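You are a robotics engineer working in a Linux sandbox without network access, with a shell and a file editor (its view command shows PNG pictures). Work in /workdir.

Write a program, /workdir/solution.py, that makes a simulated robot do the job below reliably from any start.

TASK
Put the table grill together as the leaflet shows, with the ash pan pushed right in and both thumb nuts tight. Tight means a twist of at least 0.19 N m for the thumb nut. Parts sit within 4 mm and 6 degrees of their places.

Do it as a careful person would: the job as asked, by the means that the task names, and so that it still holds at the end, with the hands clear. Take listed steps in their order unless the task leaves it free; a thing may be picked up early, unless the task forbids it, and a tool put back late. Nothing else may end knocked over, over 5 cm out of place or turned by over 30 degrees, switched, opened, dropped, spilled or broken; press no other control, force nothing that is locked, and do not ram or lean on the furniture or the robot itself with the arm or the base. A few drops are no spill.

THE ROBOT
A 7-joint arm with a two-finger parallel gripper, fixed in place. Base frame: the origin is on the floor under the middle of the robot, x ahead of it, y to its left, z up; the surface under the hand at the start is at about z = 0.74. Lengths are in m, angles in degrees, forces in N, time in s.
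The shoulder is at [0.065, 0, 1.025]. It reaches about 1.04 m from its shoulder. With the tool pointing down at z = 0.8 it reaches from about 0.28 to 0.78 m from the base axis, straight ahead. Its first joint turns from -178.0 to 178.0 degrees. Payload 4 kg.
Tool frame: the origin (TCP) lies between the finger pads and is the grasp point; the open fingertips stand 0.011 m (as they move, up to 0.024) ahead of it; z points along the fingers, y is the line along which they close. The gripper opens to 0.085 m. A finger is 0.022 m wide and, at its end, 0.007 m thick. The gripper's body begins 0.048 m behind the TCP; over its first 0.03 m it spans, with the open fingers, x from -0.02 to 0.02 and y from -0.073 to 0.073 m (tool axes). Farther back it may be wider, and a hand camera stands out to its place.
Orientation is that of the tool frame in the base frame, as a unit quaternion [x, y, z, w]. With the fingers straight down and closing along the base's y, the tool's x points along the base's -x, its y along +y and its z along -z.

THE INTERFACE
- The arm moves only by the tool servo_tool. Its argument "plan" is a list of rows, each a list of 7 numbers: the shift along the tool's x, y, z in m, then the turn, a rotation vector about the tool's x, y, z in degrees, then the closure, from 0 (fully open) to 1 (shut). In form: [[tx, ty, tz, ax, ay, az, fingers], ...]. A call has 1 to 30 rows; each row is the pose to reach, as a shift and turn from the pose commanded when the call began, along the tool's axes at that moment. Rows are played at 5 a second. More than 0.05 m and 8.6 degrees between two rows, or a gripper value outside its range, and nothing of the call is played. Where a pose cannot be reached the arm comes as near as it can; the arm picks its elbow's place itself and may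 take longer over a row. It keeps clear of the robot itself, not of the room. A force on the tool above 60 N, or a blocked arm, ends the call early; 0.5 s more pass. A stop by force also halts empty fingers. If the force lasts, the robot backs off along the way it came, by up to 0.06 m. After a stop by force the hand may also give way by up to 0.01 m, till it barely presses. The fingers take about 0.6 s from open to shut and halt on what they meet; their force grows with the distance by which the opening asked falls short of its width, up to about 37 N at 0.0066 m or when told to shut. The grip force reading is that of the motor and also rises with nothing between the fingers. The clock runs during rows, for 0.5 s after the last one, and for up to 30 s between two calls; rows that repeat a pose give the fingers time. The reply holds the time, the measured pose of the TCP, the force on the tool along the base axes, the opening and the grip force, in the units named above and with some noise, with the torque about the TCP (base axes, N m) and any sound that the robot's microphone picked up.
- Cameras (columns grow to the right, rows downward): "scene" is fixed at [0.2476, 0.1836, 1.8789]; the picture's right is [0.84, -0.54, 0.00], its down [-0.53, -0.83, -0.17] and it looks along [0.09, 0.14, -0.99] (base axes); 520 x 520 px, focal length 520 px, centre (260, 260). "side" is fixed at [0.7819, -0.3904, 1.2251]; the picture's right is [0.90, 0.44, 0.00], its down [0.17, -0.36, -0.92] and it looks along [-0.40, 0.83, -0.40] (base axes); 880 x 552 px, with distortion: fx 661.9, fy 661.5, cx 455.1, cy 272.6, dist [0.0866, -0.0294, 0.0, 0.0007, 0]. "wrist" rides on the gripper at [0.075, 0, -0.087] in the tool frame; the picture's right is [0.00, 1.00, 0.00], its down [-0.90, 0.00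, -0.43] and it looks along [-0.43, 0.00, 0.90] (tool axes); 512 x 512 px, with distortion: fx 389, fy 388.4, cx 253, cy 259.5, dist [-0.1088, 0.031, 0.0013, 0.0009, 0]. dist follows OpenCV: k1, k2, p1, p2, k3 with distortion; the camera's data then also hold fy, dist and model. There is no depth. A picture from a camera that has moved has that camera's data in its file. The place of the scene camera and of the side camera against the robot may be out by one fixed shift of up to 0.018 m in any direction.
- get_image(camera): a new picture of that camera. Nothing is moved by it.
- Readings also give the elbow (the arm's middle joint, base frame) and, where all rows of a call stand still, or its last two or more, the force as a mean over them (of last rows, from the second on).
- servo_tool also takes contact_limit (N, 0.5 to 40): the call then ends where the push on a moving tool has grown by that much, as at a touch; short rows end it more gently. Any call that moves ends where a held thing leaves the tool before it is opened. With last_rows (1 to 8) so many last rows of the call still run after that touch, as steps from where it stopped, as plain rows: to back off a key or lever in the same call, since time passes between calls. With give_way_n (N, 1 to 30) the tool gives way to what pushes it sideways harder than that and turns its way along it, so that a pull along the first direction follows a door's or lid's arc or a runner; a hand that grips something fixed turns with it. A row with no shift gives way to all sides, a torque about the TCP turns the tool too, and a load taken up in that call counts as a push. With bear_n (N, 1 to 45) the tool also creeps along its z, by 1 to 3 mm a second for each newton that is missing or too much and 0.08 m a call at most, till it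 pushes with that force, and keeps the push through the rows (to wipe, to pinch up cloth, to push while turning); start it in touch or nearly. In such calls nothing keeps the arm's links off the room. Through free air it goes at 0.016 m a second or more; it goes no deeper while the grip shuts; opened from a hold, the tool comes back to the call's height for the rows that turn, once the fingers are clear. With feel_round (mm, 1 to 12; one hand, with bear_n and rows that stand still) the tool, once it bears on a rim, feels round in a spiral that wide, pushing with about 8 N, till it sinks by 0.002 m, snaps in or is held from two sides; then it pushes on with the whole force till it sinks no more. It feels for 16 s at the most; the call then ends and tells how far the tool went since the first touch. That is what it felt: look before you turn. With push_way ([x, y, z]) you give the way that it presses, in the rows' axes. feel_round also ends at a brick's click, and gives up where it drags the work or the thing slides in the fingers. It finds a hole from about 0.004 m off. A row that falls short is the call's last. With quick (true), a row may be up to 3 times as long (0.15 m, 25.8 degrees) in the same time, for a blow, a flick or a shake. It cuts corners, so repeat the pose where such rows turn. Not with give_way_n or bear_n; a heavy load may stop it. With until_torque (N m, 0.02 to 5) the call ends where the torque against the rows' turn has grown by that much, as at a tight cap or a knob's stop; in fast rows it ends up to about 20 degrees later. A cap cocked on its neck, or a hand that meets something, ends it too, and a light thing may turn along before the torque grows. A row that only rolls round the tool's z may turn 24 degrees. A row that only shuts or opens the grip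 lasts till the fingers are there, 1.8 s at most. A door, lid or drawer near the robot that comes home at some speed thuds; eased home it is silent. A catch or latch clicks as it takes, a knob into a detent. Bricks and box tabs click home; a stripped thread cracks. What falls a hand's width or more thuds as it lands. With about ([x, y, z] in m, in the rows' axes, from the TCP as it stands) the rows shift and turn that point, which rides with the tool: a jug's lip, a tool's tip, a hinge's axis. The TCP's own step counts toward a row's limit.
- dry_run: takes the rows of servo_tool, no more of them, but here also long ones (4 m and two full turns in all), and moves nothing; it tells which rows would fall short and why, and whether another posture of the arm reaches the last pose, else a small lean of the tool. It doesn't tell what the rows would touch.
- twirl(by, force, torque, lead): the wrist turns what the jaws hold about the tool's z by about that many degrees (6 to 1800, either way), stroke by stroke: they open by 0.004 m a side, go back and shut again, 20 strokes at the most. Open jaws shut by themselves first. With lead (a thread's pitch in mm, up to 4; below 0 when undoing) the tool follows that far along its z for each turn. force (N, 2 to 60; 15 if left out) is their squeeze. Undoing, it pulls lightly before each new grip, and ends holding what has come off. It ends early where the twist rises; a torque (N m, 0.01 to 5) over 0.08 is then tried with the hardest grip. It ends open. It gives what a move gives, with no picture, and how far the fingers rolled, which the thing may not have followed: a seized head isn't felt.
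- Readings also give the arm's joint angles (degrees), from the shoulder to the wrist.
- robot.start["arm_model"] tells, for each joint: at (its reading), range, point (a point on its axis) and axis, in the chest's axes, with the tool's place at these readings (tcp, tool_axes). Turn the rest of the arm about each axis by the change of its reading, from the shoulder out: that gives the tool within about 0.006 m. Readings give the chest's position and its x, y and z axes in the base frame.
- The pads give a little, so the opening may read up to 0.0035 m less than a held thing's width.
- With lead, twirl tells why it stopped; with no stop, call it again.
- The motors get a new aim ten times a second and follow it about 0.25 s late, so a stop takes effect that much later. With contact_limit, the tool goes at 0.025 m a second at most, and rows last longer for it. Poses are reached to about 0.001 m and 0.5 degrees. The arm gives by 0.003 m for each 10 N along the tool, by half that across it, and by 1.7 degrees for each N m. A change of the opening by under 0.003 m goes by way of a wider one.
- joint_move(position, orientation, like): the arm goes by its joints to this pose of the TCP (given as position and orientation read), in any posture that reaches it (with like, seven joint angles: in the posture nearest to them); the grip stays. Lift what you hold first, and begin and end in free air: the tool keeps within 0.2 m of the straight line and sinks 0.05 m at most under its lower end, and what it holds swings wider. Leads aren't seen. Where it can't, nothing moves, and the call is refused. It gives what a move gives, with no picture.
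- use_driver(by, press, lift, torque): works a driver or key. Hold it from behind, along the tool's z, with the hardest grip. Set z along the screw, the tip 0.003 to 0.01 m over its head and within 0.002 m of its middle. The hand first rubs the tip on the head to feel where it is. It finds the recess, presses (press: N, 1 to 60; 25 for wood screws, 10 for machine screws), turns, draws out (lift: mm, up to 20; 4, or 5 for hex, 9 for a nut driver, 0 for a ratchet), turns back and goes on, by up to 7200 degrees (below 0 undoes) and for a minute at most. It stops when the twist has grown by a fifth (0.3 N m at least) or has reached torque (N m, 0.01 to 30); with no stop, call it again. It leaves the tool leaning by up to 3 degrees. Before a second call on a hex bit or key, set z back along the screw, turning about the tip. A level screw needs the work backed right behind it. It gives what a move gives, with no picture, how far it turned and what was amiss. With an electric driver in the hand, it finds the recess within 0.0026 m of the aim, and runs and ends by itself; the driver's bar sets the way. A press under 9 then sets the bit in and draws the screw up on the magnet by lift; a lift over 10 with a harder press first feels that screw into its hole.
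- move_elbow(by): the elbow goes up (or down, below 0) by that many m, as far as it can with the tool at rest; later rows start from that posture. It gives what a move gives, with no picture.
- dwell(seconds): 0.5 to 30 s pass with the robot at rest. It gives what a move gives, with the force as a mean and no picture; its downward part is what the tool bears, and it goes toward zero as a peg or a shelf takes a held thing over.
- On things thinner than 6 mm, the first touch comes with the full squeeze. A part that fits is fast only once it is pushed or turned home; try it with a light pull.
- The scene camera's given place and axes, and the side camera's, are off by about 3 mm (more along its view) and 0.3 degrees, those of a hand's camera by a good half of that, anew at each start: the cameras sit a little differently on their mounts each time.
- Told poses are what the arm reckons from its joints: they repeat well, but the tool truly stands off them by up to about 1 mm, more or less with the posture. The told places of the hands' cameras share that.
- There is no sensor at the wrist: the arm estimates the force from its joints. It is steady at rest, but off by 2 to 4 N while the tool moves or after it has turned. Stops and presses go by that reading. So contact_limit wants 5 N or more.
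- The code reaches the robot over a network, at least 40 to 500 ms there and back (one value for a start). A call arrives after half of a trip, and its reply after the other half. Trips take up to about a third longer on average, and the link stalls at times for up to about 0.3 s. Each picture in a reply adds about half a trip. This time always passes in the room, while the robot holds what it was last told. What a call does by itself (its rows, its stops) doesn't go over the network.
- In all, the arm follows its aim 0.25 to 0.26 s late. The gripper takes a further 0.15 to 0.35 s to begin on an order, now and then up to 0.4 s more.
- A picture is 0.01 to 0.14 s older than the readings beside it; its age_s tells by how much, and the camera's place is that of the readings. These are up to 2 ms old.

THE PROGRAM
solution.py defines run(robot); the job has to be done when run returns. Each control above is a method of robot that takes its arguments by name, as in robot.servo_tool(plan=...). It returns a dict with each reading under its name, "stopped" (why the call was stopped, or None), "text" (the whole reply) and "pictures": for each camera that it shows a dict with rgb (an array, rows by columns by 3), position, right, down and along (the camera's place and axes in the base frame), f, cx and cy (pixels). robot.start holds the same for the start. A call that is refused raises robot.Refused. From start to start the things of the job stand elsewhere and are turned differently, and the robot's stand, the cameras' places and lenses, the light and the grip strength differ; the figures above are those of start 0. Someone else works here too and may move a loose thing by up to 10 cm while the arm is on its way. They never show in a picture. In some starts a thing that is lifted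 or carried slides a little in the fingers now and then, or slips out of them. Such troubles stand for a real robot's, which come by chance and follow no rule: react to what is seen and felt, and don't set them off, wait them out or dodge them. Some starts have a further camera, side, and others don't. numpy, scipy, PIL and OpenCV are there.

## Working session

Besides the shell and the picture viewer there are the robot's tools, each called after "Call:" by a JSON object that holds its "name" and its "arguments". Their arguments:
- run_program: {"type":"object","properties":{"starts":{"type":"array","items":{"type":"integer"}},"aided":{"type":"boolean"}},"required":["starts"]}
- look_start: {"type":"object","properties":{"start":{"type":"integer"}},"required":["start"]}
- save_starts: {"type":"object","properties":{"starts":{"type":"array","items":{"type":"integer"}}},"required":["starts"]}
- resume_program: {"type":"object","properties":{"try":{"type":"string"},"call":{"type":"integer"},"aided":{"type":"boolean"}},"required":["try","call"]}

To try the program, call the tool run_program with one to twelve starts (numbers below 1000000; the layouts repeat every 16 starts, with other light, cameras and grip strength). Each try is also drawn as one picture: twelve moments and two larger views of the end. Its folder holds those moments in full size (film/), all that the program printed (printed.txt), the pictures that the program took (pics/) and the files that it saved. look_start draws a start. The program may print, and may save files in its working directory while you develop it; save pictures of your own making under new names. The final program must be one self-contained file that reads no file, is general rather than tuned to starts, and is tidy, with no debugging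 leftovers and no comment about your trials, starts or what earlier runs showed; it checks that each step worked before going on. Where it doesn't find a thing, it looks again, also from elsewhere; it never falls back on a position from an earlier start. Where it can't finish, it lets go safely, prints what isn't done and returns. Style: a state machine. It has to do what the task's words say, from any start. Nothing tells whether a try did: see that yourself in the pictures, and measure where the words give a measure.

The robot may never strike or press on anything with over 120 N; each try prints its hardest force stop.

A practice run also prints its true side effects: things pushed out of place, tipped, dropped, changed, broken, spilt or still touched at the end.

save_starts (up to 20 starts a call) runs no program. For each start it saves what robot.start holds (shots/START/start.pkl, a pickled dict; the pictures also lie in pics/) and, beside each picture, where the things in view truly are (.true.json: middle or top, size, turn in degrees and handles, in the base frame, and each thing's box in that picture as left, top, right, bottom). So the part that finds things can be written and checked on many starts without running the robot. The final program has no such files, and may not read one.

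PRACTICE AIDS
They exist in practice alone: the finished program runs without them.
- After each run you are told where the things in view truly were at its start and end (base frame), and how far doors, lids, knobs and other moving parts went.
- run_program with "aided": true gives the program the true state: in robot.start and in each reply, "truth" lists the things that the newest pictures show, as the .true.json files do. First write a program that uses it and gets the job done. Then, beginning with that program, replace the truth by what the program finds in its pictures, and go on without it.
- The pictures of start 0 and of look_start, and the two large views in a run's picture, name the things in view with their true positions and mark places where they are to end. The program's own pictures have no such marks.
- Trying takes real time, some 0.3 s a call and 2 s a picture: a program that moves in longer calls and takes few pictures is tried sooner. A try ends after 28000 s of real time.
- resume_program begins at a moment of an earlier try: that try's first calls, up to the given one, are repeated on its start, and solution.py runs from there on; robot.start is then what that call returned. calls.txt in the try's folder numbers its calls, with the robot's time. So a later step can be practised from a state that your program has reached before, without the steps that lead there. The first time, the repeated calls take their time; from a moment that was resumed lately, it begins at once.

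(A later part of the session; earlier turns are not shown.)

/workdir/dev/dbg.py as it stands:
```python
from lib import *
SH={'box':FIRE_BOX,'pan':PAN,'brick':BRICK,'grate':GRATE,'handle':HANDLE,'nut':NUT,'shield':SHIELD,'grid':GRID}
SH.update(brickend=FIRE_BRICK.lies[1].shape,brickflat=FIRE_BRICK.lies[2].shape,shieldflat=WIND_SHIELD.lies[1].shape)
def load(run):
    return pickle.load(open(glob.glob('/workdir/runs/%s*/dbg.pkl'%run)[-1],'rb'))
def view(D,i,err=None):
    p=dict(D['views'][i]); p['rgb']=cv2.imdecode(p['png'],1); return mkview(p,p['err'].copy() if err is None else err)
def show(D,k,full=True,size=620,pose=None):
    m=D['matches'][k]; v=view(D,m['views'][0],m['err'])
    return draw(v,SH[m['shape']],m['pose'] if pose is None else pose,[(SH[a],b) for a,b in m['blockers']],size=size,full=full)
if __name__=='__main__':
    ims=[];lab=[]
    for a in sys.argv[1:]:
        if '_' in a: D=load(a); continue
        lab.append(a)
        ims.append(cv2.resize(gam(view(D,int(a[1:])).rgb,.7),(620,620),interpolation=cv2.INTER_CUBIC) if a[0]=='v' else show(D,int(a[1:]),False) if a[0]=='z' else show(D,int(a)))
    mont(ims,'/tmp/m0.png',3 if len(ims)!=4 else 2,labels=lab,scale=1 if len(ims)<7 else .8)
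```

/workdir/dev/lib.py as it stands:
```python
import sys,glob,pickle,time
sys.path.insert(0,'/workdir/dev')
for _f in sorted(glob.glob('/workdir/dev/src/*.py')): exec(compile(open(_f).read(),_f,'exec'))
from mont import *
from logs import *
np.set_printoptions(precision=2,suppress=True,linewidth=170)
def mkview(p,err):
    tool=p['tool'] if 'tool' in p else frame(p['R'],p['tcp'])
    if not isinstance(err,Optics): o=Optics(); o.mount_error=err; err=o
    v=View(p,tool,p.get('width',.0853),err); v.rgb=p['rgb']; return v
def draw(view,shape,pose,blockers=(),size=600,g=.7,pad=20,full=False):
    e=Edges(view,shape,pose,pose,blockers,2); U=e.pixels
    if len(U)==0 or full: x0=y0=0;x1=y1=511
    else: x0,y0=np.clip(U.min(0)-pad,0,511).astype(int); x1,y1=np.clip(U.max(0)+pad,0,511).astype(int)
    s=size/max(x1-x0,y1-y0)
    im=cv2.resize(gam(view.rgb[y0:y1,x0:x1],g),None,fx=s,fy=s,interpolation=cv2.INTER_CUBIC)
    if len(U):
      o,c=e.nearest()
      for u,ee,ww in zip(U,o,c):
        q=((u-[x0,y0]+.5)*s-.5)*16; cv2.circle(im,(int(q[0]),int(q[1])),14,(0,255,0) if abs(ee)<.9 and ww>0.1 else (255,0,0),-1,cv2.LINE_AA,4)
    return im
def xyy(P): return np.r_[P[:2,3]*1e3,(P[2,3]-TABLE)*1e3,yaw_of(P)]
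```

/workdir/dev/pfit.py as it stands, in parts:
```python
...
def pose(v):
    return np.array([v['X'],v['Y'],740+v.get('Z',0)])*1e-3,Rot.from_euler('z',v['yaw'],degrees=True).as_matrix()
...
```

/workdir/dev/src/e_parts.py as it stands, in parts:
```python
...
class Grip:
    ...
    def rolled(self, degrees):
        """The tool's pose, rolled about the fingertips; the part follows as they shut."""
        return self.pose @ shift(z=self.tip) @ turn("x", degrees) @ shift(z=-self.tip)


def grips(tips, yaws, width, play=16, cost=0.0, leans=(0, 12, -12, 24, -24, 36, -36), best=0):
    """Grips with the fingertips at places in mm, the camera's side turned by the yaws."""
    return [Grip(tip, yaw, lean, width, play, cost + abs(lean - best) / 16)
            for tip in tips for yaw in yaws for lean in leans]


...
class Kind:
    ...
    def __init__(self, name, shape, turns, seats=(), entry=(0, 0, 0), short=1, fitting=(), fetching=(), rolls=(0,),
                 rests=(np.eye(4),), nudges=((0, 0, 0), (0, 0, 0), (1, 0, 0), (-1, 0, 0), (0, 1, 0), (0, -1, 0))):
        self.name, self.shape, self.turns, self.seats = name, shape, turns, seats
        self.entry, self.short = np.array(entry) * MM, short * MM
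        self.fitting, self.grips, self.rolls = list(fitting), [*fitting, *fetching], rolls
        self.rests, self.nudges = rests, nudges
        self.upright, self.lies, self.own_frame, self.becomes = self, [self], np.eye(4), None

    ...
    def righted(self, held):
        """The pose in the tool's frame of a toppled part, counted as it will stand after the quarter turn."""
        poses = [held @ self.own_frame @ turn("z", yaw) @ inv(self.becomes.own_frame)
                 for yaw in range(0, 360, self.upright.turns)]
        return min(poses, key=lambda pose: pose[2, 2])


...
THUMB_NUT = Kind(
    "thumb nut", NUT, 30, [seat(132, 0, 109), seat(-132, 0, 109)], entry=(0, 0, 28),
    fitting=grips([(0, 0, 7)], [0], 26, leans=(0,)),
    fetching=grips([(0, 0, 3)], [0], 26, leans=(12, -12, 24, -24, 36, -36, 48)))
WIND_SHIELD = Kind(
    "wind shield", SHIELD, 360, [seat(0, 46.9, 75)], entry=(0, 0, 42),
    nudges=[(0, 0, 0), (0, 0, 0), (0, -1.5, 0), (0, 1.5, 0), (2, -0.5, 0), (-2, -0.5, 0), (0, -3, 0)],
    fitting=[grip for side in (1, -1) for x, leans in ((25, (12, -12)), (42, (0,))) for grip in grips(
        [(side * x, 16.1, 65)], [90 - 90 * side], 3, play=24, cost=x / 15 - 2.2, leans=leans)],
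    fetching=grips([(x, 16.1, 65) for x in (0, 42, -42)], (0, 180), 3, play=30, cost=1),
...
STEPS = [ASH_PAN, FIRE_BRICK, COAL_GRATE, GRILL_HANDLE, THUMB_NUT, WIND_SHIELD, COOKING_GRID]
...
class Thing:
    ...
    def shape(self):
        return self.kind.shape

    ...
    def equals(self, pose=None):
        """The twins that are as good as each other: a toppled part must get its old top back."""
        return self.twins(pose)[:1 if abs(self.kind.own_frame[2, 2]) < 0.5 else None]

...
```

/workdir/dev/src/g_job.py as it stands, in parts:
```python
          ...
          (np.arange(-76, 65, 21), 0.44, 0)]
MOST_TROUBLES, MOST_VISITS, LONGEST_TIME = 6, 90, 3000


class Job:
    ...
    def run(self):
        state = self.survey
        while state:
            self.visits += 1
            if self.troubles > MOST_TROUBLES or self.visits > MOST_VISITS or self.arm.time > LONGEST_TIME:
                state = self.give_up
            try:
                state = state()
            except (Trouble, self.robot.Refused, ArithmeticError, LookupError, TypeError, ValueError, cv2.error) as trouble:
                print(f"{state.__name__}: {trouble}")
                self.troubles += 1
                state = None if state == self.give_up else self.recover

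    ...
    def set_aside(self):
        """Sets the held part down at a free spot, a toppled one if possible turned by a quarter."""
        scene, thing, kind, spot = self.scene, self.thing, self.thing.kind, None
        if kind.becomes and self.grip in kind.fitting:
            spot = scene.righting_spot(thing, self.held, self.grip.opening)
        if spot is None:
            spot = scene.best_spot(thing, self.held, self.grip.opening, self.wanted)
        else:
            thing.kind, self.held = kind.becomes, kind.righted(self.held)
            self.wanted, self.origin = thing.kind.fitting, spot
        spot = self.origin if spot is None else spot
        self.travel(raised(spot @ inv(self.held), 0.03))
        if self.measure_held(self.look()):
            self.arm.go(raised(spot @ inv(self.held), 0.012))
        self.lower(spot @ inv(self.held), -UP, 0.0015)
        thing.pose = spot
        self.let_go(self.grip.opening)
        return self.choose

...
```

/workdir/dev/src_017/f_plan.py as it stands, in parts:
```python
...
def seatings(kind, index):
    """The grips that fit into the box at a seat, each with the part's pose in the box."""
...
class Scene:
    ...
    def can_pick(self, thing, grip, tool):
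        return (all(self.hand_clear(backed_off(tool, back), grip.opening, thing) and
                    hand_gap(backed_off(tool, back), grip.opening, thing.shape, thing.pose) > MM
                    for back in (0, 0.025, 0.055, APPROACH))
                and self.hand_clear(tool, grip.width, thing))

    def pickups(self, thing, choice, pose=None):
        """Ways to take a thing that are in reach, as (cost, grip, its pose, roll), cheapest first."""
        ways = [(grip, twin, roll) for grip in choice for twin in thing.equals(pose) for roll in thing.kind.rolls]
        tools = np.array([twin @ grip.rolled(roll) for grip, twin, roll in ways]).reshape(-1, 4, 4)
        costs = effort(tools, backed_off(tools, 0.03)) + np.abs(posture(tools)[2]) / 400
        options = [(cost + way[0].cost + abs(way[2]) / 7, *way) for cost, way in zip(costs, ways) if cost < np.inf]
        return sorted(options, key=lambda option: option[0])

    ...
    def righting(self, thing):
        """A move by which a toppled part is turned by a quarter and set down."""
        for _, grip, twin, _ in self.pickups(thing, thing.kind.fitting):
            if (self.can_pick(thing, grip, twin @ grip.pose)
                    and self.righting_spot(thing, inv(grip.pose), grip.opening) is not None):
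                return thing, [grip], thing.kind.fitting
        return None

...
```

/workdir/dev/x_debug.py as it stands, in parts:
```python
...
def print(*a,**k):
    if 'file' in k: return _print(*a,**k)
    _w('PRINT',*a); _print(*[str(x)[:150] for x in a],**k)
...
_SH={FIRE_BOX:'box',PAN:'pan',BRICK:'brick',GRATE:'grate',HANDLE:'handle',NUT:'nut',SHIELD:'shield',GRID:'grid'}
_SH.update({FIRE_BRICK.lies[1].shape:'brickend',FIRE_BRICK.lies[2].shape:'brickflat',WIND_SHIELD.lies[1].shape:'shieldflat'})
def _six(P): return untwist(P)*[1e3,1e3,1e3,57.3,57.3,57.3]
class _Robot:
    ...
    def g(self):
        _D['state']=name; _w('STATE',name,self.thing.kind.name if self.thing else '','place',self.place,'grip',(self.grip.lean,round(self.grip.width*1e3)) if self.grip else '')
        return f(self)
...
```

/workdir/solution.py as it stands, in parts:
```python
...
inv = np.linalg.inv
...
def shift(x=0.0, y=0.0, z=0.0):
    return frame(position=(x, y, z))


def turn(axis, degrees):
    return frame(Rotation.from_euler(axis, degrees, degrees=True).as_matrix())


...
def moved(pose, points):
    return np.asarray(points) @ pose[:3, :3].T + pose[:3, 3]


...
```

```bash
cd /workdir/dev; cat src/c_vision.py src/c_vision2.py
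```

```text
# ----------------------------------------------------------------------- vision

class Optics:
    """What is learnt about the hand camera: the error of its mount and its colour cast."""

    def __init__(self):
        self.mount_error = np.zeros(6)
        self.casts = []


class View:
    """A picture of the hand camera with the pose that the tool had."""

    def __init__(self, picture, tool, width, optics):
        axes = np.array([picture["right"], picture["down"], picture["along"]]).T
        self.told = frame(Rotation.from_matrix(axes).as_matrix(), picture["position"])
        self.tool, self.optics = tool, optics
        self.fingers = hand_shape(round(max(width, 0) / MM), False)
        self.focal = np.array([picture["f"], picture.get("fy", picture["f"])])
        self.centre = np.array([picture["cx"], picture["cy"]])
        self.lens = np.array(picture.get("dist", np.zeros(5)), float)
        self.image = cv2.GaussianBlur(picture["rgb"].astype(np.float32) + 25, (0, 0), 0.7)
        self.size = np.array(self.image.shape[1::-1])
        self.grain = max(np.sqrt(np.median((np.diff(np.log(self.image), axis=1) ** 2).mean(2))), 0.004)
        colours = self.image[::4, ::4].reshape(-1, 3)
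        self.white = np.median(colours[colours.sum(1) >= np.percentile(colours.sum(1), 82)], axis=0)
        optics.casts.append(np.log(self.white[0] / self.white[2]))

    @property
    def camera(self):
        return self.told @ twist(self.optics.mount_error)

    def pixels(self, points):
        """Where points, given in the camera's frame, fall in the picture."""
        flat = np.clip(points[..., :2] / np.maximum(points[..., 2:], 1e-3), -1.1, 1.1)
        x, y = flat[..., 0], flat[..., 1]
        k1, k2, p1, p2, k3 = self.lens
        r = x * x + y * y
        radial = 1 + r * (k1 + r * (k2 + r * k3))
        return np.stack([x * radial + 2 * p1 * x * y + p2 * (r + 2 * x * x),
                         y * radial + 2 * p2 * x * y + p1 * (r + 2 * y * y)], -1) * self.focal + self.centre

    def sees(self, pose, points, blockers=()):
        """Which points of a thing are in the picture and not behind anything."""
        pixels = self.pixels(moved(inv(self.camera) @ pose, points))
        seen = ((pixels > 4) & (pixels < self.size - 5)).all(1)
        for shape, place in [(self.fingers, self.tool), *blockers]:
            eye = moved(inv(place), self.camera[:3, 3])
            seen[seen] = ~shape.hides(moved(inv(place) @ pose, points[seen]), eye)
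        return seen

    def tint(self, colours):
        """How much warmer than the light colours are; wood and brass have 0.3 or more."""
        cast = min(np.log(self.white[0] / self.white[2]), np.percentile(self.optics.casts, 40) + 0.05)
        return np.log((colours[..., 0] + 1e-3) / (colours[..., 2] + 1e-3)) - float(cast)

    def layers(self):
        """Edge directions (three channels), darkness, warmth, and what the fingers leave free."""
        free = np.ones(self.size[::-1], np.float32)
        for corners in moved(inv(self.camera) @ self.tool, self.fingers.corners):
            cv2.fillConvexPoly(free, cv2.convexHull(self.pixels(corners).astype(np.int32)), 0)
        free = cv2.erode(free, np.ones((7, 7)), borderValue=0)
        light, warmth = np.log(self.image.mean(2)), np.clip((self.tint(self.image) - 0.15) / 0.25, 0, 1)
        dark = np.clip((np.log(self.white.mean()) - light - 0.6) / 0.4, 0, 1) * (1 - warmth)
        dx, dy = cv2.Sobel(light, -1, 1, 0, scale=1 / 8), cv2.Sobel(light, -1, 0, 1, scale=1 / 8)
        ridge = cv2.Canny((4000 * dx).astype(np.int16), (4000 * dy).astype(np.int16), 30, 30, L2gradient=True) > 0
        blur = 0.003 * self.focal[0] / (1.15 * (self.camera[2, 3] - TABLE))
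        edges = np.dstack([dx * dx, dx * dy, dy * dy]) * (2.5 * blur * ridge / (dx * dx + dy * dy + 0.0005))[..., None]
        layers = np.dstack([edges, dark, warmth, np.ones_like(free)]) * free[..., None]
        return cv2.GaussianBlur(layers.astype(np.float32), (0, 0), blur)


def sample(image, pixels):
    return cv2.remap(image, pixels.astype(np.float32), None, cv2.INTER_LINEAR)


class Edges:
    """The edges that a thing should show in a view, and what the picture has across them."""

    def __init__(self, view, shape, pose, about, blockers, reach):
        points, drawn = shape.outline(moved(inv(pose), view.camera[:3, 3]))
        drawn[drawn] = view.sees(pose, points[drawn], [(shape, pose), *blockers])
        relative = inv(view.camera) @ pose
        points = moved(relative, points[drawn])
        pixels = view.pixels(points)
        along = view.pixels(points + shape.tangents[drawn] @ relative[:3, :3].T * MM) - pixels
        along = unit(along)
        normal = along[:, ::-1] * [-1, 1]
        pull = np.c_[normal, -(normal * points[:, :2]).sum(1) / points[:, 2]] * view.focal[0] / points[:, 2:]
        self.by_mount = -np.c_[pull, np.cross(points, pull)]
        relative = inv(about) @ view.camera
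        pull = pull @ relative[:3, :3].T
        self.by_pose = np.c_[pull, np.cross(moved(relative, points), pull)]
        self.offsets = np.arange(-2 * reach, 2 * reach + 1) / 2
        self.drawn, self.pixels = drawn, pixels
        self.strength = self.contrast = np.zeros((len(pixels), len(self.offsets)))
        if len(pixels):
            steps = np.arange(-2 * reach - 1, 2 * reach + 2)[:, None] / 2
            across = pixels[:, None] + steps * normal[:, None]
            profile = sum(sample(view.image, across + side * along[:, None]) for side in (-1.5, 0, 1.5)) / 3
            inside = ((across > 1) & (across < view.size - 2)).all(2)[:, 1:-1]
            self.strength = inside * np.sqrt(((profile[:, 2:] - profile[:, :-2]) ** 2).mean(2))
            self.contrast = self.strength / np.maximum(profile[:, 1:-1].mean(2), 25) / view.grain
            by_wood = cv2.dilate(view.tint(profile), np.ones((1, 9)))[:, 1:-1] > 0.12
            self.contrast *= by_wood | ~shape.wooden[drawn, None]

    def peaks(self):
        """How clear an edge is at each offset, from 0 to 1."""
        strength = np.pad(self.strength, ((0, 0), (1, 1)), constant_values=np.inf)
        peaked = (self.strength >= strength[:, 2:]) & (self.strength >= strength[:, :-2])
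        excess = np.maximum(self.contrast - 1.2, 0)
        return peaked * excess / (excess + 2.5)

    def nearest(self):
        """The offset of each point's likeliest edge, and how clear that edge is."""
        peaks = self.peaks()
        rows = np.arange(len(peaks))
        best = (peaks * np.exp(-(self.offsets / self.offsets[-1]) ** 2)).argmax(1).clip(1, peaks.shape[1] - 2)
        before, at, after = (self.strength[rows, best + k] for k in (-1, 0, 1))
        fine = 0.25 * (before - after) / np.minimum(before - 2 * at + after, -1e-6)
        return self.offsets[best] + np.clip(fine, -0.3, 0.3), peaks[rows, best]


def spread(x, y, z, roll, pitch, yaw):
    """How unsure a pose is, from millimetres and degrees."""
    return np.r_[np.array([x, y, z]) * MM, np.radians([roll, pitch, yaw])] + 1e-7


def scan(edges, unsure):
    """Tries steps in the three least known directions; gives the one that meets most edges."""
    slopes = np.vstack([e.by_pose for e in edges])
    ranges = 2 * unsure * np.percentile(np.abs(slopes), 90, axis=0)
    counts = np.clip(np.round(ranges / 1.2), 0, 10).astype(int) * (ranges >= np.sort(ranges)[-3])
    steps = np.array(list(itertools.product(*(np.arange(-n, n + 1) / max(n, 1) for n in counts))))
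    blur = max(1.5, 1.1 * (ranges / np.maximum(counts, 1))[counts > 0].max(initial=0))
    offsets = np.arange(2 * len(edges[0].offsets) - 1) - len(edges[0].offsets) + 1
    bell = np.exp(-0.5 * (offsets / blur) ** 2)
    peaks = np.vstack([e.peaks() for e in edges])
    width = peaks.shape[1]
    votes = np.max([peaks[:, k:k + 1] * bell[width - 1 - k:2 * width - 1 - k] for k in range(width)], 0)
    votes -= votes.mean(1, keepdims=True)
    kept = np.linspace(0, len(votes) - 1, min(len(votes), 600)).astype(int)
    places = np.clip(np.rint(2 * (steps * 2 * unsure) @ slopes[kept].T + width // 2), 0, width - 1).astype(int)
    scores = votes[kept, places].mean(1) * np.exp(-0.12 * (steps ** 2).sum(1))
    return steps[scores.argmax()] * 2 * unsure


class Match:
    """A shape fitted to the edges in some views, starting from a guess of its pose.

    The guess is unsure by a spread in the frame `about` (else in its own). With a
    mount spread, the error of the camera's mount is fitted too and corrected.
    """

    def __init__(self, shape, guess, views, unsure, about=None, blockers=(), mount_spread=None):
        self.pose, self.quality, self.count = guess, 0.0, 0
        handle = np.eye(4) if about is None else inv(guess) @ about

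        def edges_within(reach):
            return [Edges(view, shape, self.pose, self.pose @ handle, blockers, reach) for view in views]

        def move_by(step):
            self.pose = self.pose @ handle @ twist(step) @ inv(handle)

        for share in (1.0, 0.3):
            slopes = np.vstack([e.by_pose for e in edges_within(1)])
            if len(slopes) < 8:
                return
            reach = np.percentile(norm(2 * share * unsure * slopes, axis=1), 90)
            if reach > 2:
                move_by(scan(edges_within(int(min(reach + 2, 40))), share * unsure))
        priors = np.r_[unsure, np.full(6, 1e-9) if mount_spread is None else mount_spread]
        for reach in (3, 3, 2, 2):
            edges = edges_within(reach)
            slopes = np.vstack([np.c_[e.by_pose, e.by_mount] for e in edges]) * priors
            offsets, clarity = np.hstack([e.nearest() for e in edges])
            if len(offsets) < 8:
                return
            drift = np.r_[untwist(inv(guess @ handle) @ self.pose @ handle),
                          np.zeros(6) if mount_spread is None else views[0].optics.mount_error] / priors
            step = np.zeros(12)
            for _ in range(6):
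                weights = clarity / (1 + ((offsets - slopes @ step) / (0.35 * reach)) ** 2) ** 2
                normal = slopes.T @ (slopes * weights[:, None]) * 0.5 + np.eye(12)
                step = np.linalg.solve(normal, slopes.T @ (weights * offsets) * 0.5 - drift)
            move_by(step[:6] * unsure)
            views[0].optics.mount_error += step[6:] * priors[6:]
        hits = clarity * (np.abs(offsets - slopes @ step) < 0.9)
        axes = np.hstack([np.abs(shape.tangents[e.drawn]).argmax(1) for e in edges])
        counts = np.bincount(axes)
        self.quality = np.average(np.bincount(axes, hits) / np.maximum(counts, 1), weights=counts ** 0.4)
        self.count = len(hits)


def calibrate_mount(shape, pose, views):
    """Learns the camera's true mount from views of a thing on the table, taken from several sides."""
    error = views[0].optics.mount_error
    for unsure in (3.5, 1.5):
        slopes, offsets = [np.eye(5) * 0.02], [np.zeros(5)]
        matches = [Match(shape, pose, [view], spread(unsure, unsure, unsure, 0, 0, 0.3 * unsure)) for view in views]
        for view, match in zip(views, matches):
            weight = match.quality ** 2 * np.array([1, 1, 0.5])
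            slopes.append(weight[:, None] * np.c_[np.eye(3)[:, :2], -view.camera[:3, :3]])
            offsets.append(weight * (match.pose - pose)[:3, 3])
        step = np.linalg.lstsq(np.vstack(slopes), np.hstack(offsets))[0]
        error[:3] += step[2:]
        pose = shift(*step[:2]) @ pose @ turn("z", np.median([yaw_of(inv(pose) @ match.pose) for match in matches]))
    for _ in range(3):
        match = Match(shape, pose, views, spread(0.5, 0.5, 0, 0, 0, 0.2), mount_spread=spread(2, 2, 4, 0.2, 0.2, 0.2))
        pose = match.pose
    return match
# ---------------------------------------------------------------- finding things

CELL = 4 * MM
UP = np.array([0.0, 0.0, 1.0])


class Chart:
    """Views laid onto level planes and averaged: only what is at that height stays sharp.

    `cover` holds the corners of upright blocks that hide what is behind them.
    """

    def __init__(self, views, low, high, cover=()):
        self.views, self.low, self.cover, self.levels = views, np.array(low), cover, {}
        self.cells = np.dstack(np.meshgrid(*(np.arange(a, b, CELL) for a, b in zip(low, high))))

    def uncovered(self, eye, z):
        mask = np.ones(self.cells.shape[:2], np.float32)
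        for corners in self.cover:
            if corners[:, 2].max() > z:
                stretch = (eye[2] - z) / np.maximum(eye[2] - np.maximum(corners[:, 2:], z), 0.01)
                shadow = (eye[:2] + (corners[:, :2] - eye[:2]) * stretch - self.low) / CELL
                cv2.fillConvexPoly(mask, cv2.convexHull(np.rint(shadow).astype(np.int32)), 0)
        return mask[..., None]

    def level(self, height):
        """Per cell: the edge's doubled direction (two channels), darkness, warmth and how well it is seen."""
        if height not in self.levels:
            points = np.dstack([self.cells, np.full(self.cells.shape[:2], TABLE + height)]).astype(np.float32)
            total = 0.0
            for view in self.views:
                relative = inv(view.camera).astype(np.float32)
                local = cv2.transform(points, relative[:3])
                pixels = view.pixels(local).astype(np.float32)
                xx, xy, yy, dark, warmth, free = sample(view.layers, pixels).transpose(2, 0, 1)
                (u_y, v_y), (u_x, v_x) = (slope.transpose(2, 0, 1) for slope in np.gradient(pixels, axis=(0, 1)))
                u, v = u_x + 1j * u_y, v_x + 1j * v_y
                edge = xx * u * u + 2 * xy * u * v + yy * v * v
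                size = xx * np.abs(u) ** 2 + 2 * xy * (u * v.conj()).real + yy * np.abs(v) ** 2
                edge *= np.minimum(xx + yy, 1) / (size + 1e-6)
                nearness = (0.16 / (local ** 2).sum(2, keepdims=True)) ** 2
                layers = np.dstack([edge.real, edge.imag, dark, warmth, free]) * nearness
                total = total + layers * self.uncovered(view.camera[:3, 3], TABLE + height)
            total = (total / (total[..., 4:] + 0.02)).astype(np.float32)
            self.levels[height] = total[..., :4].copy(), total[..., 4].copy()
        return self.levels[height]

    def off_floor(self):
        """Which cells are not part of a wide wooden surface."""
        layers, seen = self.level(0)
        return cv2.blur(layers[..., 3], (37, 37)) < 0.5 * cv2.blur(seen, (37, 37))

    def bare(self):
        """Which cells are seen to be bare table, with some room round them."""
        layers, seen = self.level(0)
        return cv2.erode(seen - layers[..., 2] - layers[..., 3], np.ones((13, 13))) > 0.6

    def scores(self, stencil, yaw):
        """How well the stencil, turned by yaw, suits each cell."""
        rows, columns = self.cells.shape[:2]
        margin = int(reach_of(stencil) / CELL) + 2
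        total = np.zeros((rows + 2 * margin, columns + 2 * margin), np.float32)
        for height, weight, points in stencil:
            weight = np.r_[turn("z", 2 * yaw)[:2, :2] @ weight[:2], weight[2:]]
            layer = cv2.transform(self.level(height)[0], weight[None])
            for x, y in margin - np.rint(points @ turn("z", yaw)[:2, :2].T / CELL).astype(int):
                total[y:y + rows, x:x + columns] += layer
        return total[margin:-margin, margin:-margin].copy()

    def search(self, stencil, count, turns=360, allowed=True):
        """The likeliest few level poses of a stencil, as pairs of score and pose."""
        steps = max(1, round(np.radians(turns) * reach_of(stencil) / 0.012))
        found = []
        for yaw in np.arange(steps) * turns / steps:
            scores = self.scores(stencil, yaw) * np.float32(allowed)
            peaks = np.flatnonzero((scores == cv2.dilate(scores, np.ones((5, 5)))) & (scores > 0.1))
            for peak in peaks[np.argsort(-scores.flat[peaks])[:count]]:
                found.append((scores.flat[peak], self.cells.reshape(-1, 2)[peak], yaw))
        kept = []
        for score, place, yaw in sorted(found, key=lambda entry: -entry[0]):
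            if len(kept) < count and all(
                    norm(place - other) > 0.012 or abs(wrap((yaw - turned) * 360 / turns)) > 50
                    for _, other, turned in kept):
                kept.append((score, place, yaw))
        return [(score, on_table(*place, yaw)) for score, place, yaw in kept]


def reach_of(stencil):
    return max(norm(points, axis=1).max() for _, _, points in stencil)


def grouped(points, weights, most):
    """A stencil: some of the points, in groups of one height and one weight per channel."""
    kept = np.random.default_rng(0).permutation(len(points))[:most]
    keys = np.c_[np.round(points[:, 2] / 0.006) * 0.006, np.round(weights, 1)][kept] + 0.0
    return [(key[0], key[1:] / len(kept), points[kept][(keys == key).all(1), :2])
            for key in np.unique(keys, axis=0)]


def along(tangents):
    """Weights that answer to edges along level tangents."""
    doubled = -(tangents[:, 0] + 1j * tangents[:, 1]) ** 2
    return np.c_[doubled.real, doubled.imag, np.zeros((len(tangents), 2))]


@functools.lru_cache(maxsize=None)
def stencil_of(shape):
    """How a shape looks from above."""
    points, drawn = shape.outline(9 * UP)
    drawn &= ~shape.hides(points, 9 * UP) & (np.abs(shape.tangents[:, 2]) < 0.1)
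    drawn &= (shape.first + shape.second)[:, 2] > 0
    edges, tangents = points[drawn], shape.tangents[drawn]
    bands = np.round(edges[:, 2] / 0.006)
    usual = (bands[:, None] == bands).mean(1) > 0.07
    upright = np.abs(tangents[:, 0]) > 0.7
    stencil = [group for chosen in (upright, ~upright) for group in grouped(
        edges[usual & chosen], along(tangents[usual & chosen]) * (0.25 + 0.5 * chosen[usual].mean()),
        round(40 + 60 * chosen[usual].mean()))]
    levels = np.array([height for height, _, _ in stencil])

    low, high = shape.corners.min(1), shape.corners.max(1)
    spans = (np.arange(a - 0.02, b + 0.02, 0.002) for a, b in zip(low.min(0)[:2], high.max(0)[:2]))
    cells = np.array(list(itertools.product(*spans)))
    outside = np.maximum(low[:, :2] - cells[:, None], cells[:, None] - high[:, :2]).max(2)
    tops = np.where(outside < -0.002, high[:, 2], -1)
    paints, heights = shape.paints[tops.argmax(1)], tops.max(1)
    cells = np.c_[cells, levels[np.abs(heights[:, None] - levels).argmin(1)]]
    ring = (outside.min(1) > 0.012) & (outside.min(1) < 0.02)
    dark, warm = (heights > 0) & (paints == "black"), (heights > 0) & np.isin(paints, ("wood", "brass"))
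    for chosen, tint in ((ring, (-0.3, -0.4)), (dark, (0.4, 0)), (warm, (-0.2, 0.4)), ((heights > 0) & ~warm, (0, -0.3))):
        stencil += grouped(cells[chosen], np.tile((0, 0, *tint), (chosen.sum(), 1)), 30)
    return stencil
```

```bash
cd /workdir/dev; python3 - <<'EOF'
import re
def sub(f,a,b):
    s=open(f).read(); assert s.count(a)==1,(f,a,s.count(a)); open(f,'w').write(s.replace(a,b))
sub('src/e_parts.py','''        return self.pose @ shift(z=self.tip) @ turn("x", degrees) @ shift(z=-self.tip)
''','''        return self.pose @ shift(z=self.tip) @ turn("x", degrees) @ shift(z=-self.tip)

    def reframed(self, change):
        """The same grip, counted in another frame of the part."""
        grip = copy.copy(self)
        grip.pose = change @ self.pose
        return grip
''')
sub('src/e_parts.py','''        self.fitting, self.grips, self.rolls = list(fitting), [*fitting, *fetching], rolls
        self.rests, self.nudges = rests, nudges
''','''        self.fitting, self.grips, self.rests, self.nudges = list(fitting), [*fitting, *fetching], rests, nudges
        self.rolls = {grip: [roll for roll in rolls
                             if moved(grip.rolled(roll) @ inv(grip.pose), shape.corners)[..., 2].min() > -0.015]
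                      for grip in self.grips}
''')
sub('src/f_plan.py','''        ways = [(grip, twin, roll) for grip in choice for twin in thing.equals(pose) for roll in thing.kind.rolls]
''','''        ways = [(grip, twin, roll) for grip in choice for twin in thing.equals(pose) for roll in thing.kind.rolls[grip]]
''')
sub('src/f_plan.py','''        for _, grip, twin, _ in self.pickups(thing, thing.kind.fitting):
            if (self.can_pick(thing, grip, twin @ grip.pose)
''','''        for _, grip, twin, roll in self.pickups(thing, thing.kind.fitting):
            if (self.can_pick(thing, grip, twin @ grip.rolled(roll))
''')
sub('src/g_job.py','''            thing.kind, self.held = kind.becomes, kind.righted(self.held)
            self.wanted, self.origin = thing.kind.fitting, spot
''','''            righted = kind.righted(self.held)
            thing.kind, self.held, self.grip = kind.becomes, righted, self.grip.reframed(inv(righted) @ self.held)
            self.wanted, self.origin = thing.kind.fitting, spot
''')
sub('src/g_job.py','''            except (Trouble, self.robot.Refused, ArithmeticError, LookupError, TypeError, ValueError, cv2.error) as trouble:
''','''            except (self.robot.Refused, *FAULTS) as trouble:
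''')
sub('src/g_job.py','''MOST_TROUBLES, MOST_VISITS, LONGEST_TIME = 6, 90, 3000
''','''MOST_TROUBLES, MOST_VISITS, LONGEST_TIME = 6, 90, 3000
FAULTS = Trouble, ArithmeticError, LookupError, TypeError, ValueError, cv2.error
''')
sub('x_debug.py',"WIND_SHIELD.lies[1].shape:'shieldflat'}","WIND_SHIELD.lies[1].shape:'shieldflat',THUMB_NUT.lies[1].shape:'nutedge',THUMB_NUT.lies[2].shape:'nutflip'}")
EOF
grep -n "SH" dbg.py | head; cat t9.py; python3 build.py; cd ..; python3 -c "
import time;t=time.time()
from solution import *
print(time.time()-t)
for k in STEPS:
    for i in range(len(k.seats)): print(k.name,i,[(g.lean,round(g.cost,2),tuple((g.pose[:2,3]*1e3).round())) for g,p in seatings(k,i)][:12])
for k in WIND_SHIELD.lies: print([r for r in k.rolls.values()][-6:])
"
```

```text
2:SH={'box':FIRE_BOX,'pan':PAN,'brick':BRICK,'grate':GRATE,'handle':HANDLE,'nut':NUT,'shield':SHIELD,'grid':GRID}
3:SH.update(brickend=FIRE_BRICK.lies[1].shape,brickflat=FIRE_BRICK.lies[2].shape,shieldflat=WIND_SHIELD.lies[1].shape)
10:    return draw(v,SH[m['shape']],m['pose'] if pose is None else pose,[(SH[a],b) for a,b in m['blockers']],size=size,full=full)
import os
os.environ['OPENBLAS_NUM_THREADS']='1'; os.environ['OMP_NUM_THREADS']='1'
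from t8 import *
cv2.setNumThreads(1)
class FakeArm: time=0; width=0; pose=shift(.3,.3,1.1)@pointing_down(45); roll=0
class R: Refused=KeyError
def perturb(S,rng,count,far=.1):
    for t in rng.permutation(S.loose())[:count]:
        for _ in range(50):
            P=on_table(*(t.pose[:2,3]+rng.uniform(0,far)*heading(rng.uniform(0,360))[:2]),yaw_of(t.pose)+rng.uniform(-40,40))
            o=t.footprint(P)
            if depth_inside(S.table,o).min()>0 and radius(P[:3,3])<max(.8,radius(t.pose[:3,3])) and all(depth_inside(x.footprint(below=1),o).max()<-.02 and depth_inside(o,x.footprint(below=1)).max()<-.02 for x in S.others(t)):
                t.pose=P; break
class Sim(Job):
    def __init__(s,S):
        s.robot,s.arm,s.scene=R,FakeArm(),S
        s.tasks=[(k,i) for k in STEPS for i in range(len(k.seats))]
        s.thing=s.grip=s.held=s.place=s.seat=s.wanted=s.origin=None; s.troubles=s.visits=s.misses=0; s.log=''; s.ok=False
    def survey(s): return s.choose
    def fetch(s):
        _,s.grip,twin,roll=s.scene.pickup(s.thing,s.choice); s.held=inv(s.grip.pose); s.origin=s.thing.pose=twin; s.roll=roll; s.arm.pose=twin@s.grip.pose
        t=s.thing
        if os.environ.get('T') and len(t.kind.lies)>1 and not hasattr(t,'fell') and s.place is not None:
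            t.fell=1; s.held=None; K=t.kind.lies[-1]
            for _ in range(200):
                sign=np.random.choice([0,180]) if t.kind is FIRE_BRICK else 0
                P=t.pose@turn('z',sign+np.random.normal(0,15))@shift(*np.random.normal(0,.015,2))@(shift(.028) if t.kind is FIRE_BRICK else shift(0,.06))
                o=Thing(K,P).footprint()
                if all(depth_inside(x.footprint(),o).max()<-.003 and depth_inside(o,x.footprint()).max()<-.003 for x in s.scene.others(t) if x.kind is BOX or not x.seated): break
            t.found_at(K,P); s.log+=' FELL(r%.2f)'%radius(P[:3,3]); return s.choose
        return s.line_up if s.place is not None else s.set_aside
    def travel(s,goal): s.arm.pose=goal
    def measure_held(s,*a): return False
    def look(s): pass
    def lower(s,*a): return 0
    def let_go(s,*a):
        s.log+=' [%s l%d %.0fcm]'%(s.thing.kind.name[-4:]+str(s.thing.kind.upright.lies.index(s.thing.kind)),s.grip.lean,100*norm(s.thing.pose[:2,3]-s.origin[:2,3])); s.held=None
    def line_up(s):
        t=s.thing; t.pose=s.scene.box.pose@t.kind.seats[s.place]; t.seated=True; s.tasks.pop(0); s.held=None; s.log+=' '+t.kind.name[-4:][0]+('r%d'%s.roll if s.roll else ''); s.visits=0
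        return s.choose
    def slide_box(s):
        w=s.scene.box_way; s.scene.slides+=1; s.log+=' BOX%s g%d'%(((w[-1]-w[0])*[100,100,1]).round().astype(int),BOX.grips.index(s.grip)); s.scene.box.pose=level_poses(w)[-1]@turn('z',np.random.normal(0,2))@shift(*np.random.normal(0,.002,2)); s.thing=s.scene.box
        return s.after_slide if hasattr(s,'after_slide') else s.arrange
    def recover(s): s.log+=' TROUBLE'; s.held=None; s.troubles+=3; return s.choose
    def finish(s): s.ok=True
    def give_up(s): s.log+=' GIVEUP'
def one(a):
    s,seed=a; S=scene_of(s); S.table=pickle.load(open('/tmp/table%d.pkl'%s,'rb')); np.random.seed(seed)
    if seed: perturb(S,np.random.default_rng(seed*100+s),10,.07)
    im=plot(S); t=time.time(); J=Sim(S); J.run()
    (not J.ok or 'TROUBLE' in J.log or J.log.count('BOX')>1 or J.log.count('[')>5 or os.environ.get('V')) and print(s,seed,'ok' if J.ok else 'FAIL','%.0fs'%(time.time()-t),J.log,flush=True); return J.ok,im,plot(S,S.box_way)
if __name__=='__main__':
    from multiprocessing import Pool
    A=[(int(a.split(':')[0]),int(a.split(':')[1])) for a in sys.argv[1:] if ':' in a]+[(s,int(a)) for a in sys.argv[1:] if ':' not in a for s in range(16,32)]
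    Rr=Pool(2).map(one,A,1); bad=[(a,r) for a,r in zip(A,Rr) if not r[0]][:6]
    if bad: mont([i for a,r in bad for i in r[1:]],'/tmp/m0.png',4,labels=[a for a,r in bad for i in (0,1)],scale=.75)
0.7437441349029541
ash pan 0 [(-12, 0.75, (np.float64(0.0), np.float64(-63.0))), (-18, 0.38, (np.float64(0.0), np.float64(-66.0))), (-24, 0.0, (np.float64(0.0), np.float64(-68.0))), (14, 1.23, (np.float64(-0.0), np.float64(-64.0))), (24, 0.6, (np.float64(-0.0), np.float64(-68.0))), (34, 1.23, (np.float64(-0.0), np.float64(-72.0)))]
fire brick 0 [(0, 0.0, (np.float64(-0.0), np.float64(0.0))), (0, 0.0, (np.float64(-0.0), np.float64(0.0))), (0, 0.0, (np.float64(0.0), np.float64(0.0))), (0, 0.0, (np.float64(0.0), np.float64(0.0)))]
fire brick 1 [(0, 0.0, (np.float64(-0.0), np.float64(0.0))), (0, 0.0, (np.float64(-0.0), np.float64(0.0))), (0, 0.0, (np.float64(0.0), np.float64(0.0))), (0, 0.0, (np.float64(0.0), np.float64(0.0)))]
coal grate 0 [(0, 0.0, (np.float64(-0.0), np.float64(0.0))), (0, 0.0, (np.float64(-0.0), np.float64(0.0))), (12, 0.75, (np.float64(-0.0), np.float64(-5.0))), (12, 0.75, (np.float64(-0.0), np.float64(-5.0))), (-12, 0.75, (np.float64(-0.0), np.float64(5.0))), (-12, 0.75, (np.float64(-0.0), np.float64(5.0))), (0, 0.0, (np.float64(0.0), np.float64(0.0))), (0, 0.0, (np.float64(0.0), np.float64(0.0))), (12, 0.75, (np.float64(0.0), np.float64(5.0))), (12, 0.75, (np.float64(0.0), np.float64(5.0))), (-12, 0.75, (np.float64(0.0), np.float64(-5.0))), (-12, 0.75, (np.float64(0.0), np.float64(-5.0)))]
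handle 0 [(0, 0.0, (np.float64(32.0), np.float64(-0.0))), (12, 0.75, (np.float64(35.0), np.float64(-0.0))), (-12, 0.75, (np.float64(29.0), np.float64(-0.0))), (0, 1.2, (np.float64(32.0), np.float64(0.0))), (12, 1.95, (np.float64(32.0), np.float64(-5.0))), (-12, 1.95, (np.float64(32.0), np.float64(5.0))), (0, 1.2, (np.float64(32.0), np.float64(0.0))), (12, 1.95, (np.float64(32.0), np.float64(5.0))), (-12, 1.95, (np.float64(32.0), np.float64(-5.0)))]
handle 1 [(0, 0.0, (np.float64(32.0), np.float64(-0.0))), (12, 0.75, (np.float64(35.0), np.float64(-0.0))), (-12, 0.75, (np.float64(29.0), np.float64(-0.0))), (0, 1.2, (np.float64(32.0), np.float64(0.0))), (12, 1.95, (np.float64(32.0), np.float64(-5.0))), (-12, 1.95, (np.float64(32.0), np.float64(5.0))), (0, 1.2, (np.float64(32.0), np.float64(0.0))), (12, 1.95, (np.float64(32.0), np.float64(5.0))), (-12, 1.95, (np.float64(32.0), np.float64(-5.0)))]
thumb nut 0 [(0, 0.0, (np.float64(0.0), np.float64(0.0))), (0, 0.0, (np.float64(0.0), np.float64(0.0))), (0, 0.0, (np.float64(0.0), np.float64(0.0))), (0, 0.0, (np.float64(0.0), np.float64(0.0))), (0, 0.0, (np.float64(0.0), np.float64(0.0))), (0, 0.0, (np.float64(0.0), np.float64(0.0))), (0, 0.0, (np.float64(0.0), np.float64(0.0))), (0, 0.0, (np.float64(0.0), np.float64(0.0))), (0, 0.0, (np.float64(0.0), np.float64(0.0))), (0, 0.0, (np.float64(0.0), np.float64(0.0))), (0, 0.0, (np.float64(0.0), np.float64(0.0))), (0, 0.0, (np.float64(0.0), np.float64(0.0)))]
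thumb nut 1 [(0, 0.0, (np.float64(0.0), np.float64(0.0))), (0, 0.0, (np.float64(0.0), np.float64(0.0))), (0, 0.0, (np.float64(0.0), np.float64(0.0))), (0, 0.0, (np.float64(0.0), np.float64(0.0))), (0, 0.0, (np.float64(0.0), np.float64(0.0))), (0, 0.0, (np.float64(0.0), np.float64(0.0))), (0, 0.0, (np.float64(0.0), np.float64(0.0))), (0, 0.0, (np.float64(0.0), np.float64(0.0))), (0, 0.0, (np.float64(0.0), np.float64(0.0))), (0, 0.0, (np.float64(0.0), np.float64(0.0))), (0, 0.0, (np.float64(0.0), np.float64(0.0))), (0, 0.0, (np.float64(0.0), np.float64(0.0)))]
wind shield 0 [(12, 0.22, (np.float64(20.0), np.float64(16.0))), (-12, 0.22, (np.float64(30.0), np.float64(16.0))), (0, 0.6, (np.float64(42.0), np.float64(16.0))), (12, 0.22, (np.float64(-20.0), np.float64(16.0))), (-12, 0.22, (np.float64(-30.0), np.float64(16.0))), (0, 0.6, (np.float64(-42.0), np.float64(16.0)))]
cooking grid 0 [(0, 0.0, (np.float64(0.0), np.float64(-36.0))), (12, 0.75, (np.float64(-5.0), np.float64(-36.0))), (-12, 0.75, (np.float64(5.0), np.float64(-36.0))), (0, 0.0, (np.float64(-0.0), np.float64(-36.0))), (12, 0.75, (np.float64(5.0), np.float64(-36.0))), (-12, 0.75, (np.float64(-5.0), np.float64(-36.0))), (0, 0.8, (np.float64(-0.0), np.float64(-36.0))), (0, 0.8, (np.float64(-0.0), np.float64(-36.0))), (12, 1.55, (np.float64(-0.0), np.float64(-41.0))), (-12, 1.55, (np.float64(-0.0), np.float64(-31.0))), (-12, 1.55, (np.float64(-0.0), np.float64(-31.0))), (0, 0.8, (np.float64(0.0), np.float64(-36.0)))]
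[[0, 8, -8, 16, -16, 22, -22], [0, 8, -8, 16, -16, 22, -22], [0, 8, -8, 16, -16, 22, -22], [0, 8, -8, 16, -16, 22, -22], [0, 8, -8, 16, -16, 22, -22], [0, 8, -8, 16, -16, 22, -22]]
[[0, 10, 20], [0, 10, 20], [0, 10, 20], [0, 10, 20], [0, 10, 20], [0, 10, 20]]
```

```bash
cd /workdir/dev; sed -i "s/^SH.update(brickend/SH.update(nutedge=THUMB_NUT.lies[1].shape,nutflip=THUMB_NUT.lies[2].shape,brickend/" dbg.py; time V=1 timeout 280 python3 t9.py 0; time T=1 V=1 timeout 290 python3 t9.py 0
```

```text
16 0 ok 10s  [ pan0 l0 4cm]   r r r n n     ir-16 g
17 0 ok 15s  [rate0 l0 28cm] BOX[ -12  -12 -120] g2   r r r n n     i [grid0 l24 12cm] g
19 0 ok 5s  BOX[ 6  3 30] g0   r r r n n     ir16 g
18 0 ok 17s  [ndle0 l0 14cm] BOX[  -3  -12 -100] g2   r [rick0 l24 12cm] r r n n     i [grid0 l36 14cm] g
21 0 ok 2s    r rr-8 r n n     i g
20 0 ok 9s  BOX[  -6   -6 -150] g2   r r r n n     [ield0 l0 22cm] i g
22 0 ok 5s  BOX[  3   0 -40] g0   r r r n n     i g
23 0 ok 9s  BOX[ -3  -6 -30] g0   r rr8 r n n   [ nut0 l-24 5cm]   [ield0 l12 9cm] i g
25 0 ok 13s  [ndle0 l0 32cm] BOX[ 0 -6 20] g0 [ pan0 l0 3cm]   r [rick0 l24 20cm] r r n n     i g
24 0 ok 18s  [ndle0 l0 21cm] BOX[  -6   -3 -140] g2 [ pan0 l0 1cm]   r r r n [ndle0 l-24 7cm] n     i g
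26 0 ok 11s  [ndle0 l-24 32cm] BOX[-12  -9 -20] g0   r rr-8 r n n   [ nut0 l-24 7cm]   [ield0 l36 10cm] i g
28 0 ok 9s  BOX[  0   0 -10] g0   r r r n n     ir-8 [grid0 l36 15cm] g
27 0 ok 20s  [ pan0 l0 3cm] BOX[   6   -9 -130] g0   r r r n n   [ nut0 l-24 6cm]   [ield0 l0 20cm] i [grid0 l36 14cm] g
30 0 ok 3s    r r r n n     i g
31 0 ok 6s  BOX[ 6 -6 20] g0   r r r n n     ir16 g
29 0 ok 12s  BOX[ 0 -3 60] g0   r [rick0 l12 9cm] r r n n     i [grid0 l24 15cm] g
16 0 ok 18s  [ pan0 l0 4cm]   FELL(r0.38) [rick1 l-45 0cm] [rick0 l-45 0cm] FELL(r0.67) [rick1 l-45 0cm] [rick0 l-45 0cm] r r r n n FELL(r0.39) [ nut1 l-45 0cm] [ nut0 l-45 0cm]   FELL(r0.49) [ nut1 l-45 0cm] [ nut0 l-45 0cm]   FELL(r0.75) [ield0 l-45 0cm] i g
17 0 ok 31s  [rate0 l0 28cm] BOX[ -12  -12 -120] g2   FELL(r0.56) [rick1 l-45 0cm] [rick0 l-45 0cm] FELL(r0.68) [rate0 l0 5cm] [rick1 l-45 0cm] [rick0 l-45 0cm] r r r n n FELL(r0.52) [ nut1 l-45 0cm] [ nut0 l-45 0cm]   FELL(r0.53) [ nut1 l-45 0cm] [ nut0 l-45 0cm]   FELL(r0.67) [ield0 l-45 0cm] i [grid0 l24 12cm] g
19 0 FAIL 84s  BOX[ 6  3 30] g0   FELL(r0.43) [rick1 l-45 0cm] [rick0 l-35 0cm] r FELL(r0.66) [rick1 l-45 0cm] [rick0 l-45 0cm] r r n n FELL(r0.41) [ nut1 l-45 0cm] [ nut1 l35 0cm] [ nut1 l35 0cm] [ nut1 l35 0cm] [ nut1 l35 0cm] [ nut1 l35 0cm] [ nut1 l35 0cm] [ nut1 l35 0cm] [ nut1 l35 0cm] [ nut1 l35 0cm] [ nut1 l35 0cm] [ nut1 l35 0cm] [ nut1 l35 0cm] [ nut1 l35 0cm] [ nut1 l35 0cm] [ nut1 l35 0cm] [ nut1 l35 0cm] [ nut1 l35 0cm] [ nut1 l35 0cm] [ nut1 l35 0cm] [ nut1 l35 0cm] GIVEUP
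18 0 FAIL 106s  [ndle0 l0 14cm] BOX[  -3  -12 -100] g2   FELL(r0.41) [rick1 l-45 0cm] [rick0 l-45 0cm] r [rick0 l24 12cm] FELL(r0.70) [rate0 l0 8cm] [rick1 l-45 0cm] [rick0 l-45 0cm] r r n n FELL(r0.43) [ nut1 l-45 0cm] [ nut1 l35 0cm] [ nut1 l35 0cm] [ nut1 l35 0cm] [ nut1 l35 0cm] [ nut1 l35 0cm] [ nut1 l35 0cm] [ nut1 l35 0cm] [ nut1 l35 0cm] [ nut1 l35 0cm] [ nut1 l35 0cm] [ nut1 l35 0cm] [ nut1 l35 0cm] [ nut1 l35 0cm] [ nut1 l35 0cm] [ nut1 l35 0cm] [ nut1 l35 0cm] [ nut1 l35 0cm] [ nut1 l35 0cm] [ nut1 l35 0cm] [ nut1 l35 0cm] GIVEUP
20 0 ok 28s  BOX[  -6   -6 -150] g2   FELL(r0.46) [rick1 l-35 0cm] [rick0 l-45 0cm] r FELL(r0.65) [rick1 l-45 0cm] [rick0 l-45 0cm] r r n n FELL(r0.41) [ nut1 l-45 0cm] [ nut0 l-45 0cm]   FELL(r0.35) [ nut1 l-45 0cm] [ nut0 l-45 0cm]   [ield0 l0 22cm] FELL(r0.60) [ield0 l-45 0cm] i g
21 0 ok 20s    FELL(r0.34) [rick1 l-45 0cm] [rick0 l-45 0cm] r FELL(r0.70) [rick1 l-45 0cm] [rick0 l-45 0cm] r r n n FELL(r0.53) [ nut1 l-45 0cm] [ nut1 l35 0cm] [ nut0 l-45 0cm]   FELL(r0.55) [ nut1 l-45 0cm] [ nut0 l-45 0cm]   FELL(r0.64) [ield0 l-45 0cm] i g
22 0 ok 23s  BOX[  3   0 -40] g0   FELL(r0.40) [rick1 l-45 0cm] [rick0 l-45 0cm] r FELL(r0.71) [rick1 l45 0cm] [rick0 l-45 0cm] r r n n FELL(r0.40) [ nut1 l-45 0cm] [ nut1 l35 0cm] [ nut0 l-45 0cm]   FELL(r0.28) [ nut1 l-45 0cm] [ nut0 l-45 0cm]   FELL(r0.64) [ield0 l-45 0cm] i g
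24 0 ok 35s  [ndle0 l0 21cm] BOX[  -6   -3 -140] g2 [ pan0 l0 1cm]   FELL(r0.44) [rick1 l-45 0cm] [rick0 l-45 0cm] FELL(r0.61) [rick1 l45 0cm] [rick0 l-45 0cm] r r r n [ndle0 l-24 7cm] n FELL(r0.34) [ nut1 l-45 0cm] [ nut0 l-45 0cm]   FELL(r0.38) [ nut1 l-45 0cm] [ nut0 l-45 0cm]   FELL(r0.69) [ield0 l15 0cm] i g
25 0 ok 32s  [ndle0 l0 32cm] BOX[ 0 -6 20] g0 [ pan0 l0 3cm]   FELL(r0.37) [rick2 l0 4cm] [rick1 l-45 0cm] [rick0 l-35 0cm] r [rick0 l24 20cm] FELL(r0.66) [rick1 l-45 0cm] [rick0 l45 0cm] r r n n FELL(r0.48) [ nut1 l-45 0cm] [ nut0 l45 0cm]   FELL(r0.54) [ nut1 l-45 0cm] [ nut0 l-45 0cm]   FELL(r0.76) [ield1 l24 12cm] [ield0 l-45 0cm] i g
23 0 FAIL 92s  BOX[ -3  -6 -30] g0   FELL(r0.66) [rick1 l-45 0cm] [rick0 l-45 0cm] r FELL(r0.73) [rick1 l-45 0cm] [rick0 l-45 0cm] r r n n FELL(r0.66) [ nut1 l-45 0cm] [ nut1 l35 0cm] [ nut1 l35 0cm] [ nut1 l35 0cm] [ nut1 l35 0cm] [ nut1 l35 0cm] [ nut1 l35 0cm] [ nut1 l35 0cm] [ nut1 l35 0cm] [ nut1 l35 0cm] [ nut1 l35 0cm] [ nut1 l35 0cm] [ nut1 l35 0cm] [ nut1 l35 0cm] [ nut1 l35 0cm] [ nut1 l35 0cm] [ nut1 l35 0cm] [ nut1 l35 0cm] [ nut1 l35 0cm] [ nut1 l35 0cm] [ nut1 l35 0cm] GIVEUP
26 0 ok 31s  [ndle0 l-24 32cm] BOX[-12  -9 -20] g0   FELL(r0.67) [rick1 l-45 0cm] [rick0 l-45 0cm] r FELL(r0.49) [rick1 l-35 0cm] [rick0 l-35 0cm] r r n n FELL(r0.44) [ nut1 l-45 0cm] [ nut0 l-45 0cm]   [ nut0 l-24 7cm] FELL(r0.47) [ nut1 l-45 0cm] [ nut0 l-45 0cm]   [ield0 l36 10cm] FELL(r0.71) [ield0 l-45 0cm] i g
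27 0 ok 38s  [ pan0 l0 3cm] BOX[   6   -9 -130] g0   FELL(r0.61) [rick1 l-45 0cm] [rick0 l-45 0cm] r FELL(r0.67) [rick1 l-45 0cm] [rick0 l-45 0cm] r r n n FELL(r0.47) [ nut1 l-45 0cm] [ nut0 l-45 0cm]   [ nut0 l-24 6cm] FELL(r0.54) [ nut1 l-45 0cm] [ nut0 l-45 0cm]   [ield0 l0 20cm] FELL(r0.61) [ield0 l35 0cm] i [grid0 l36 14cm] g
real	1m23.574s
user	1m27.032s
sys	1m2.939s

real	4m50.017s
user	0m0.641s
sys	0m0.088s
```

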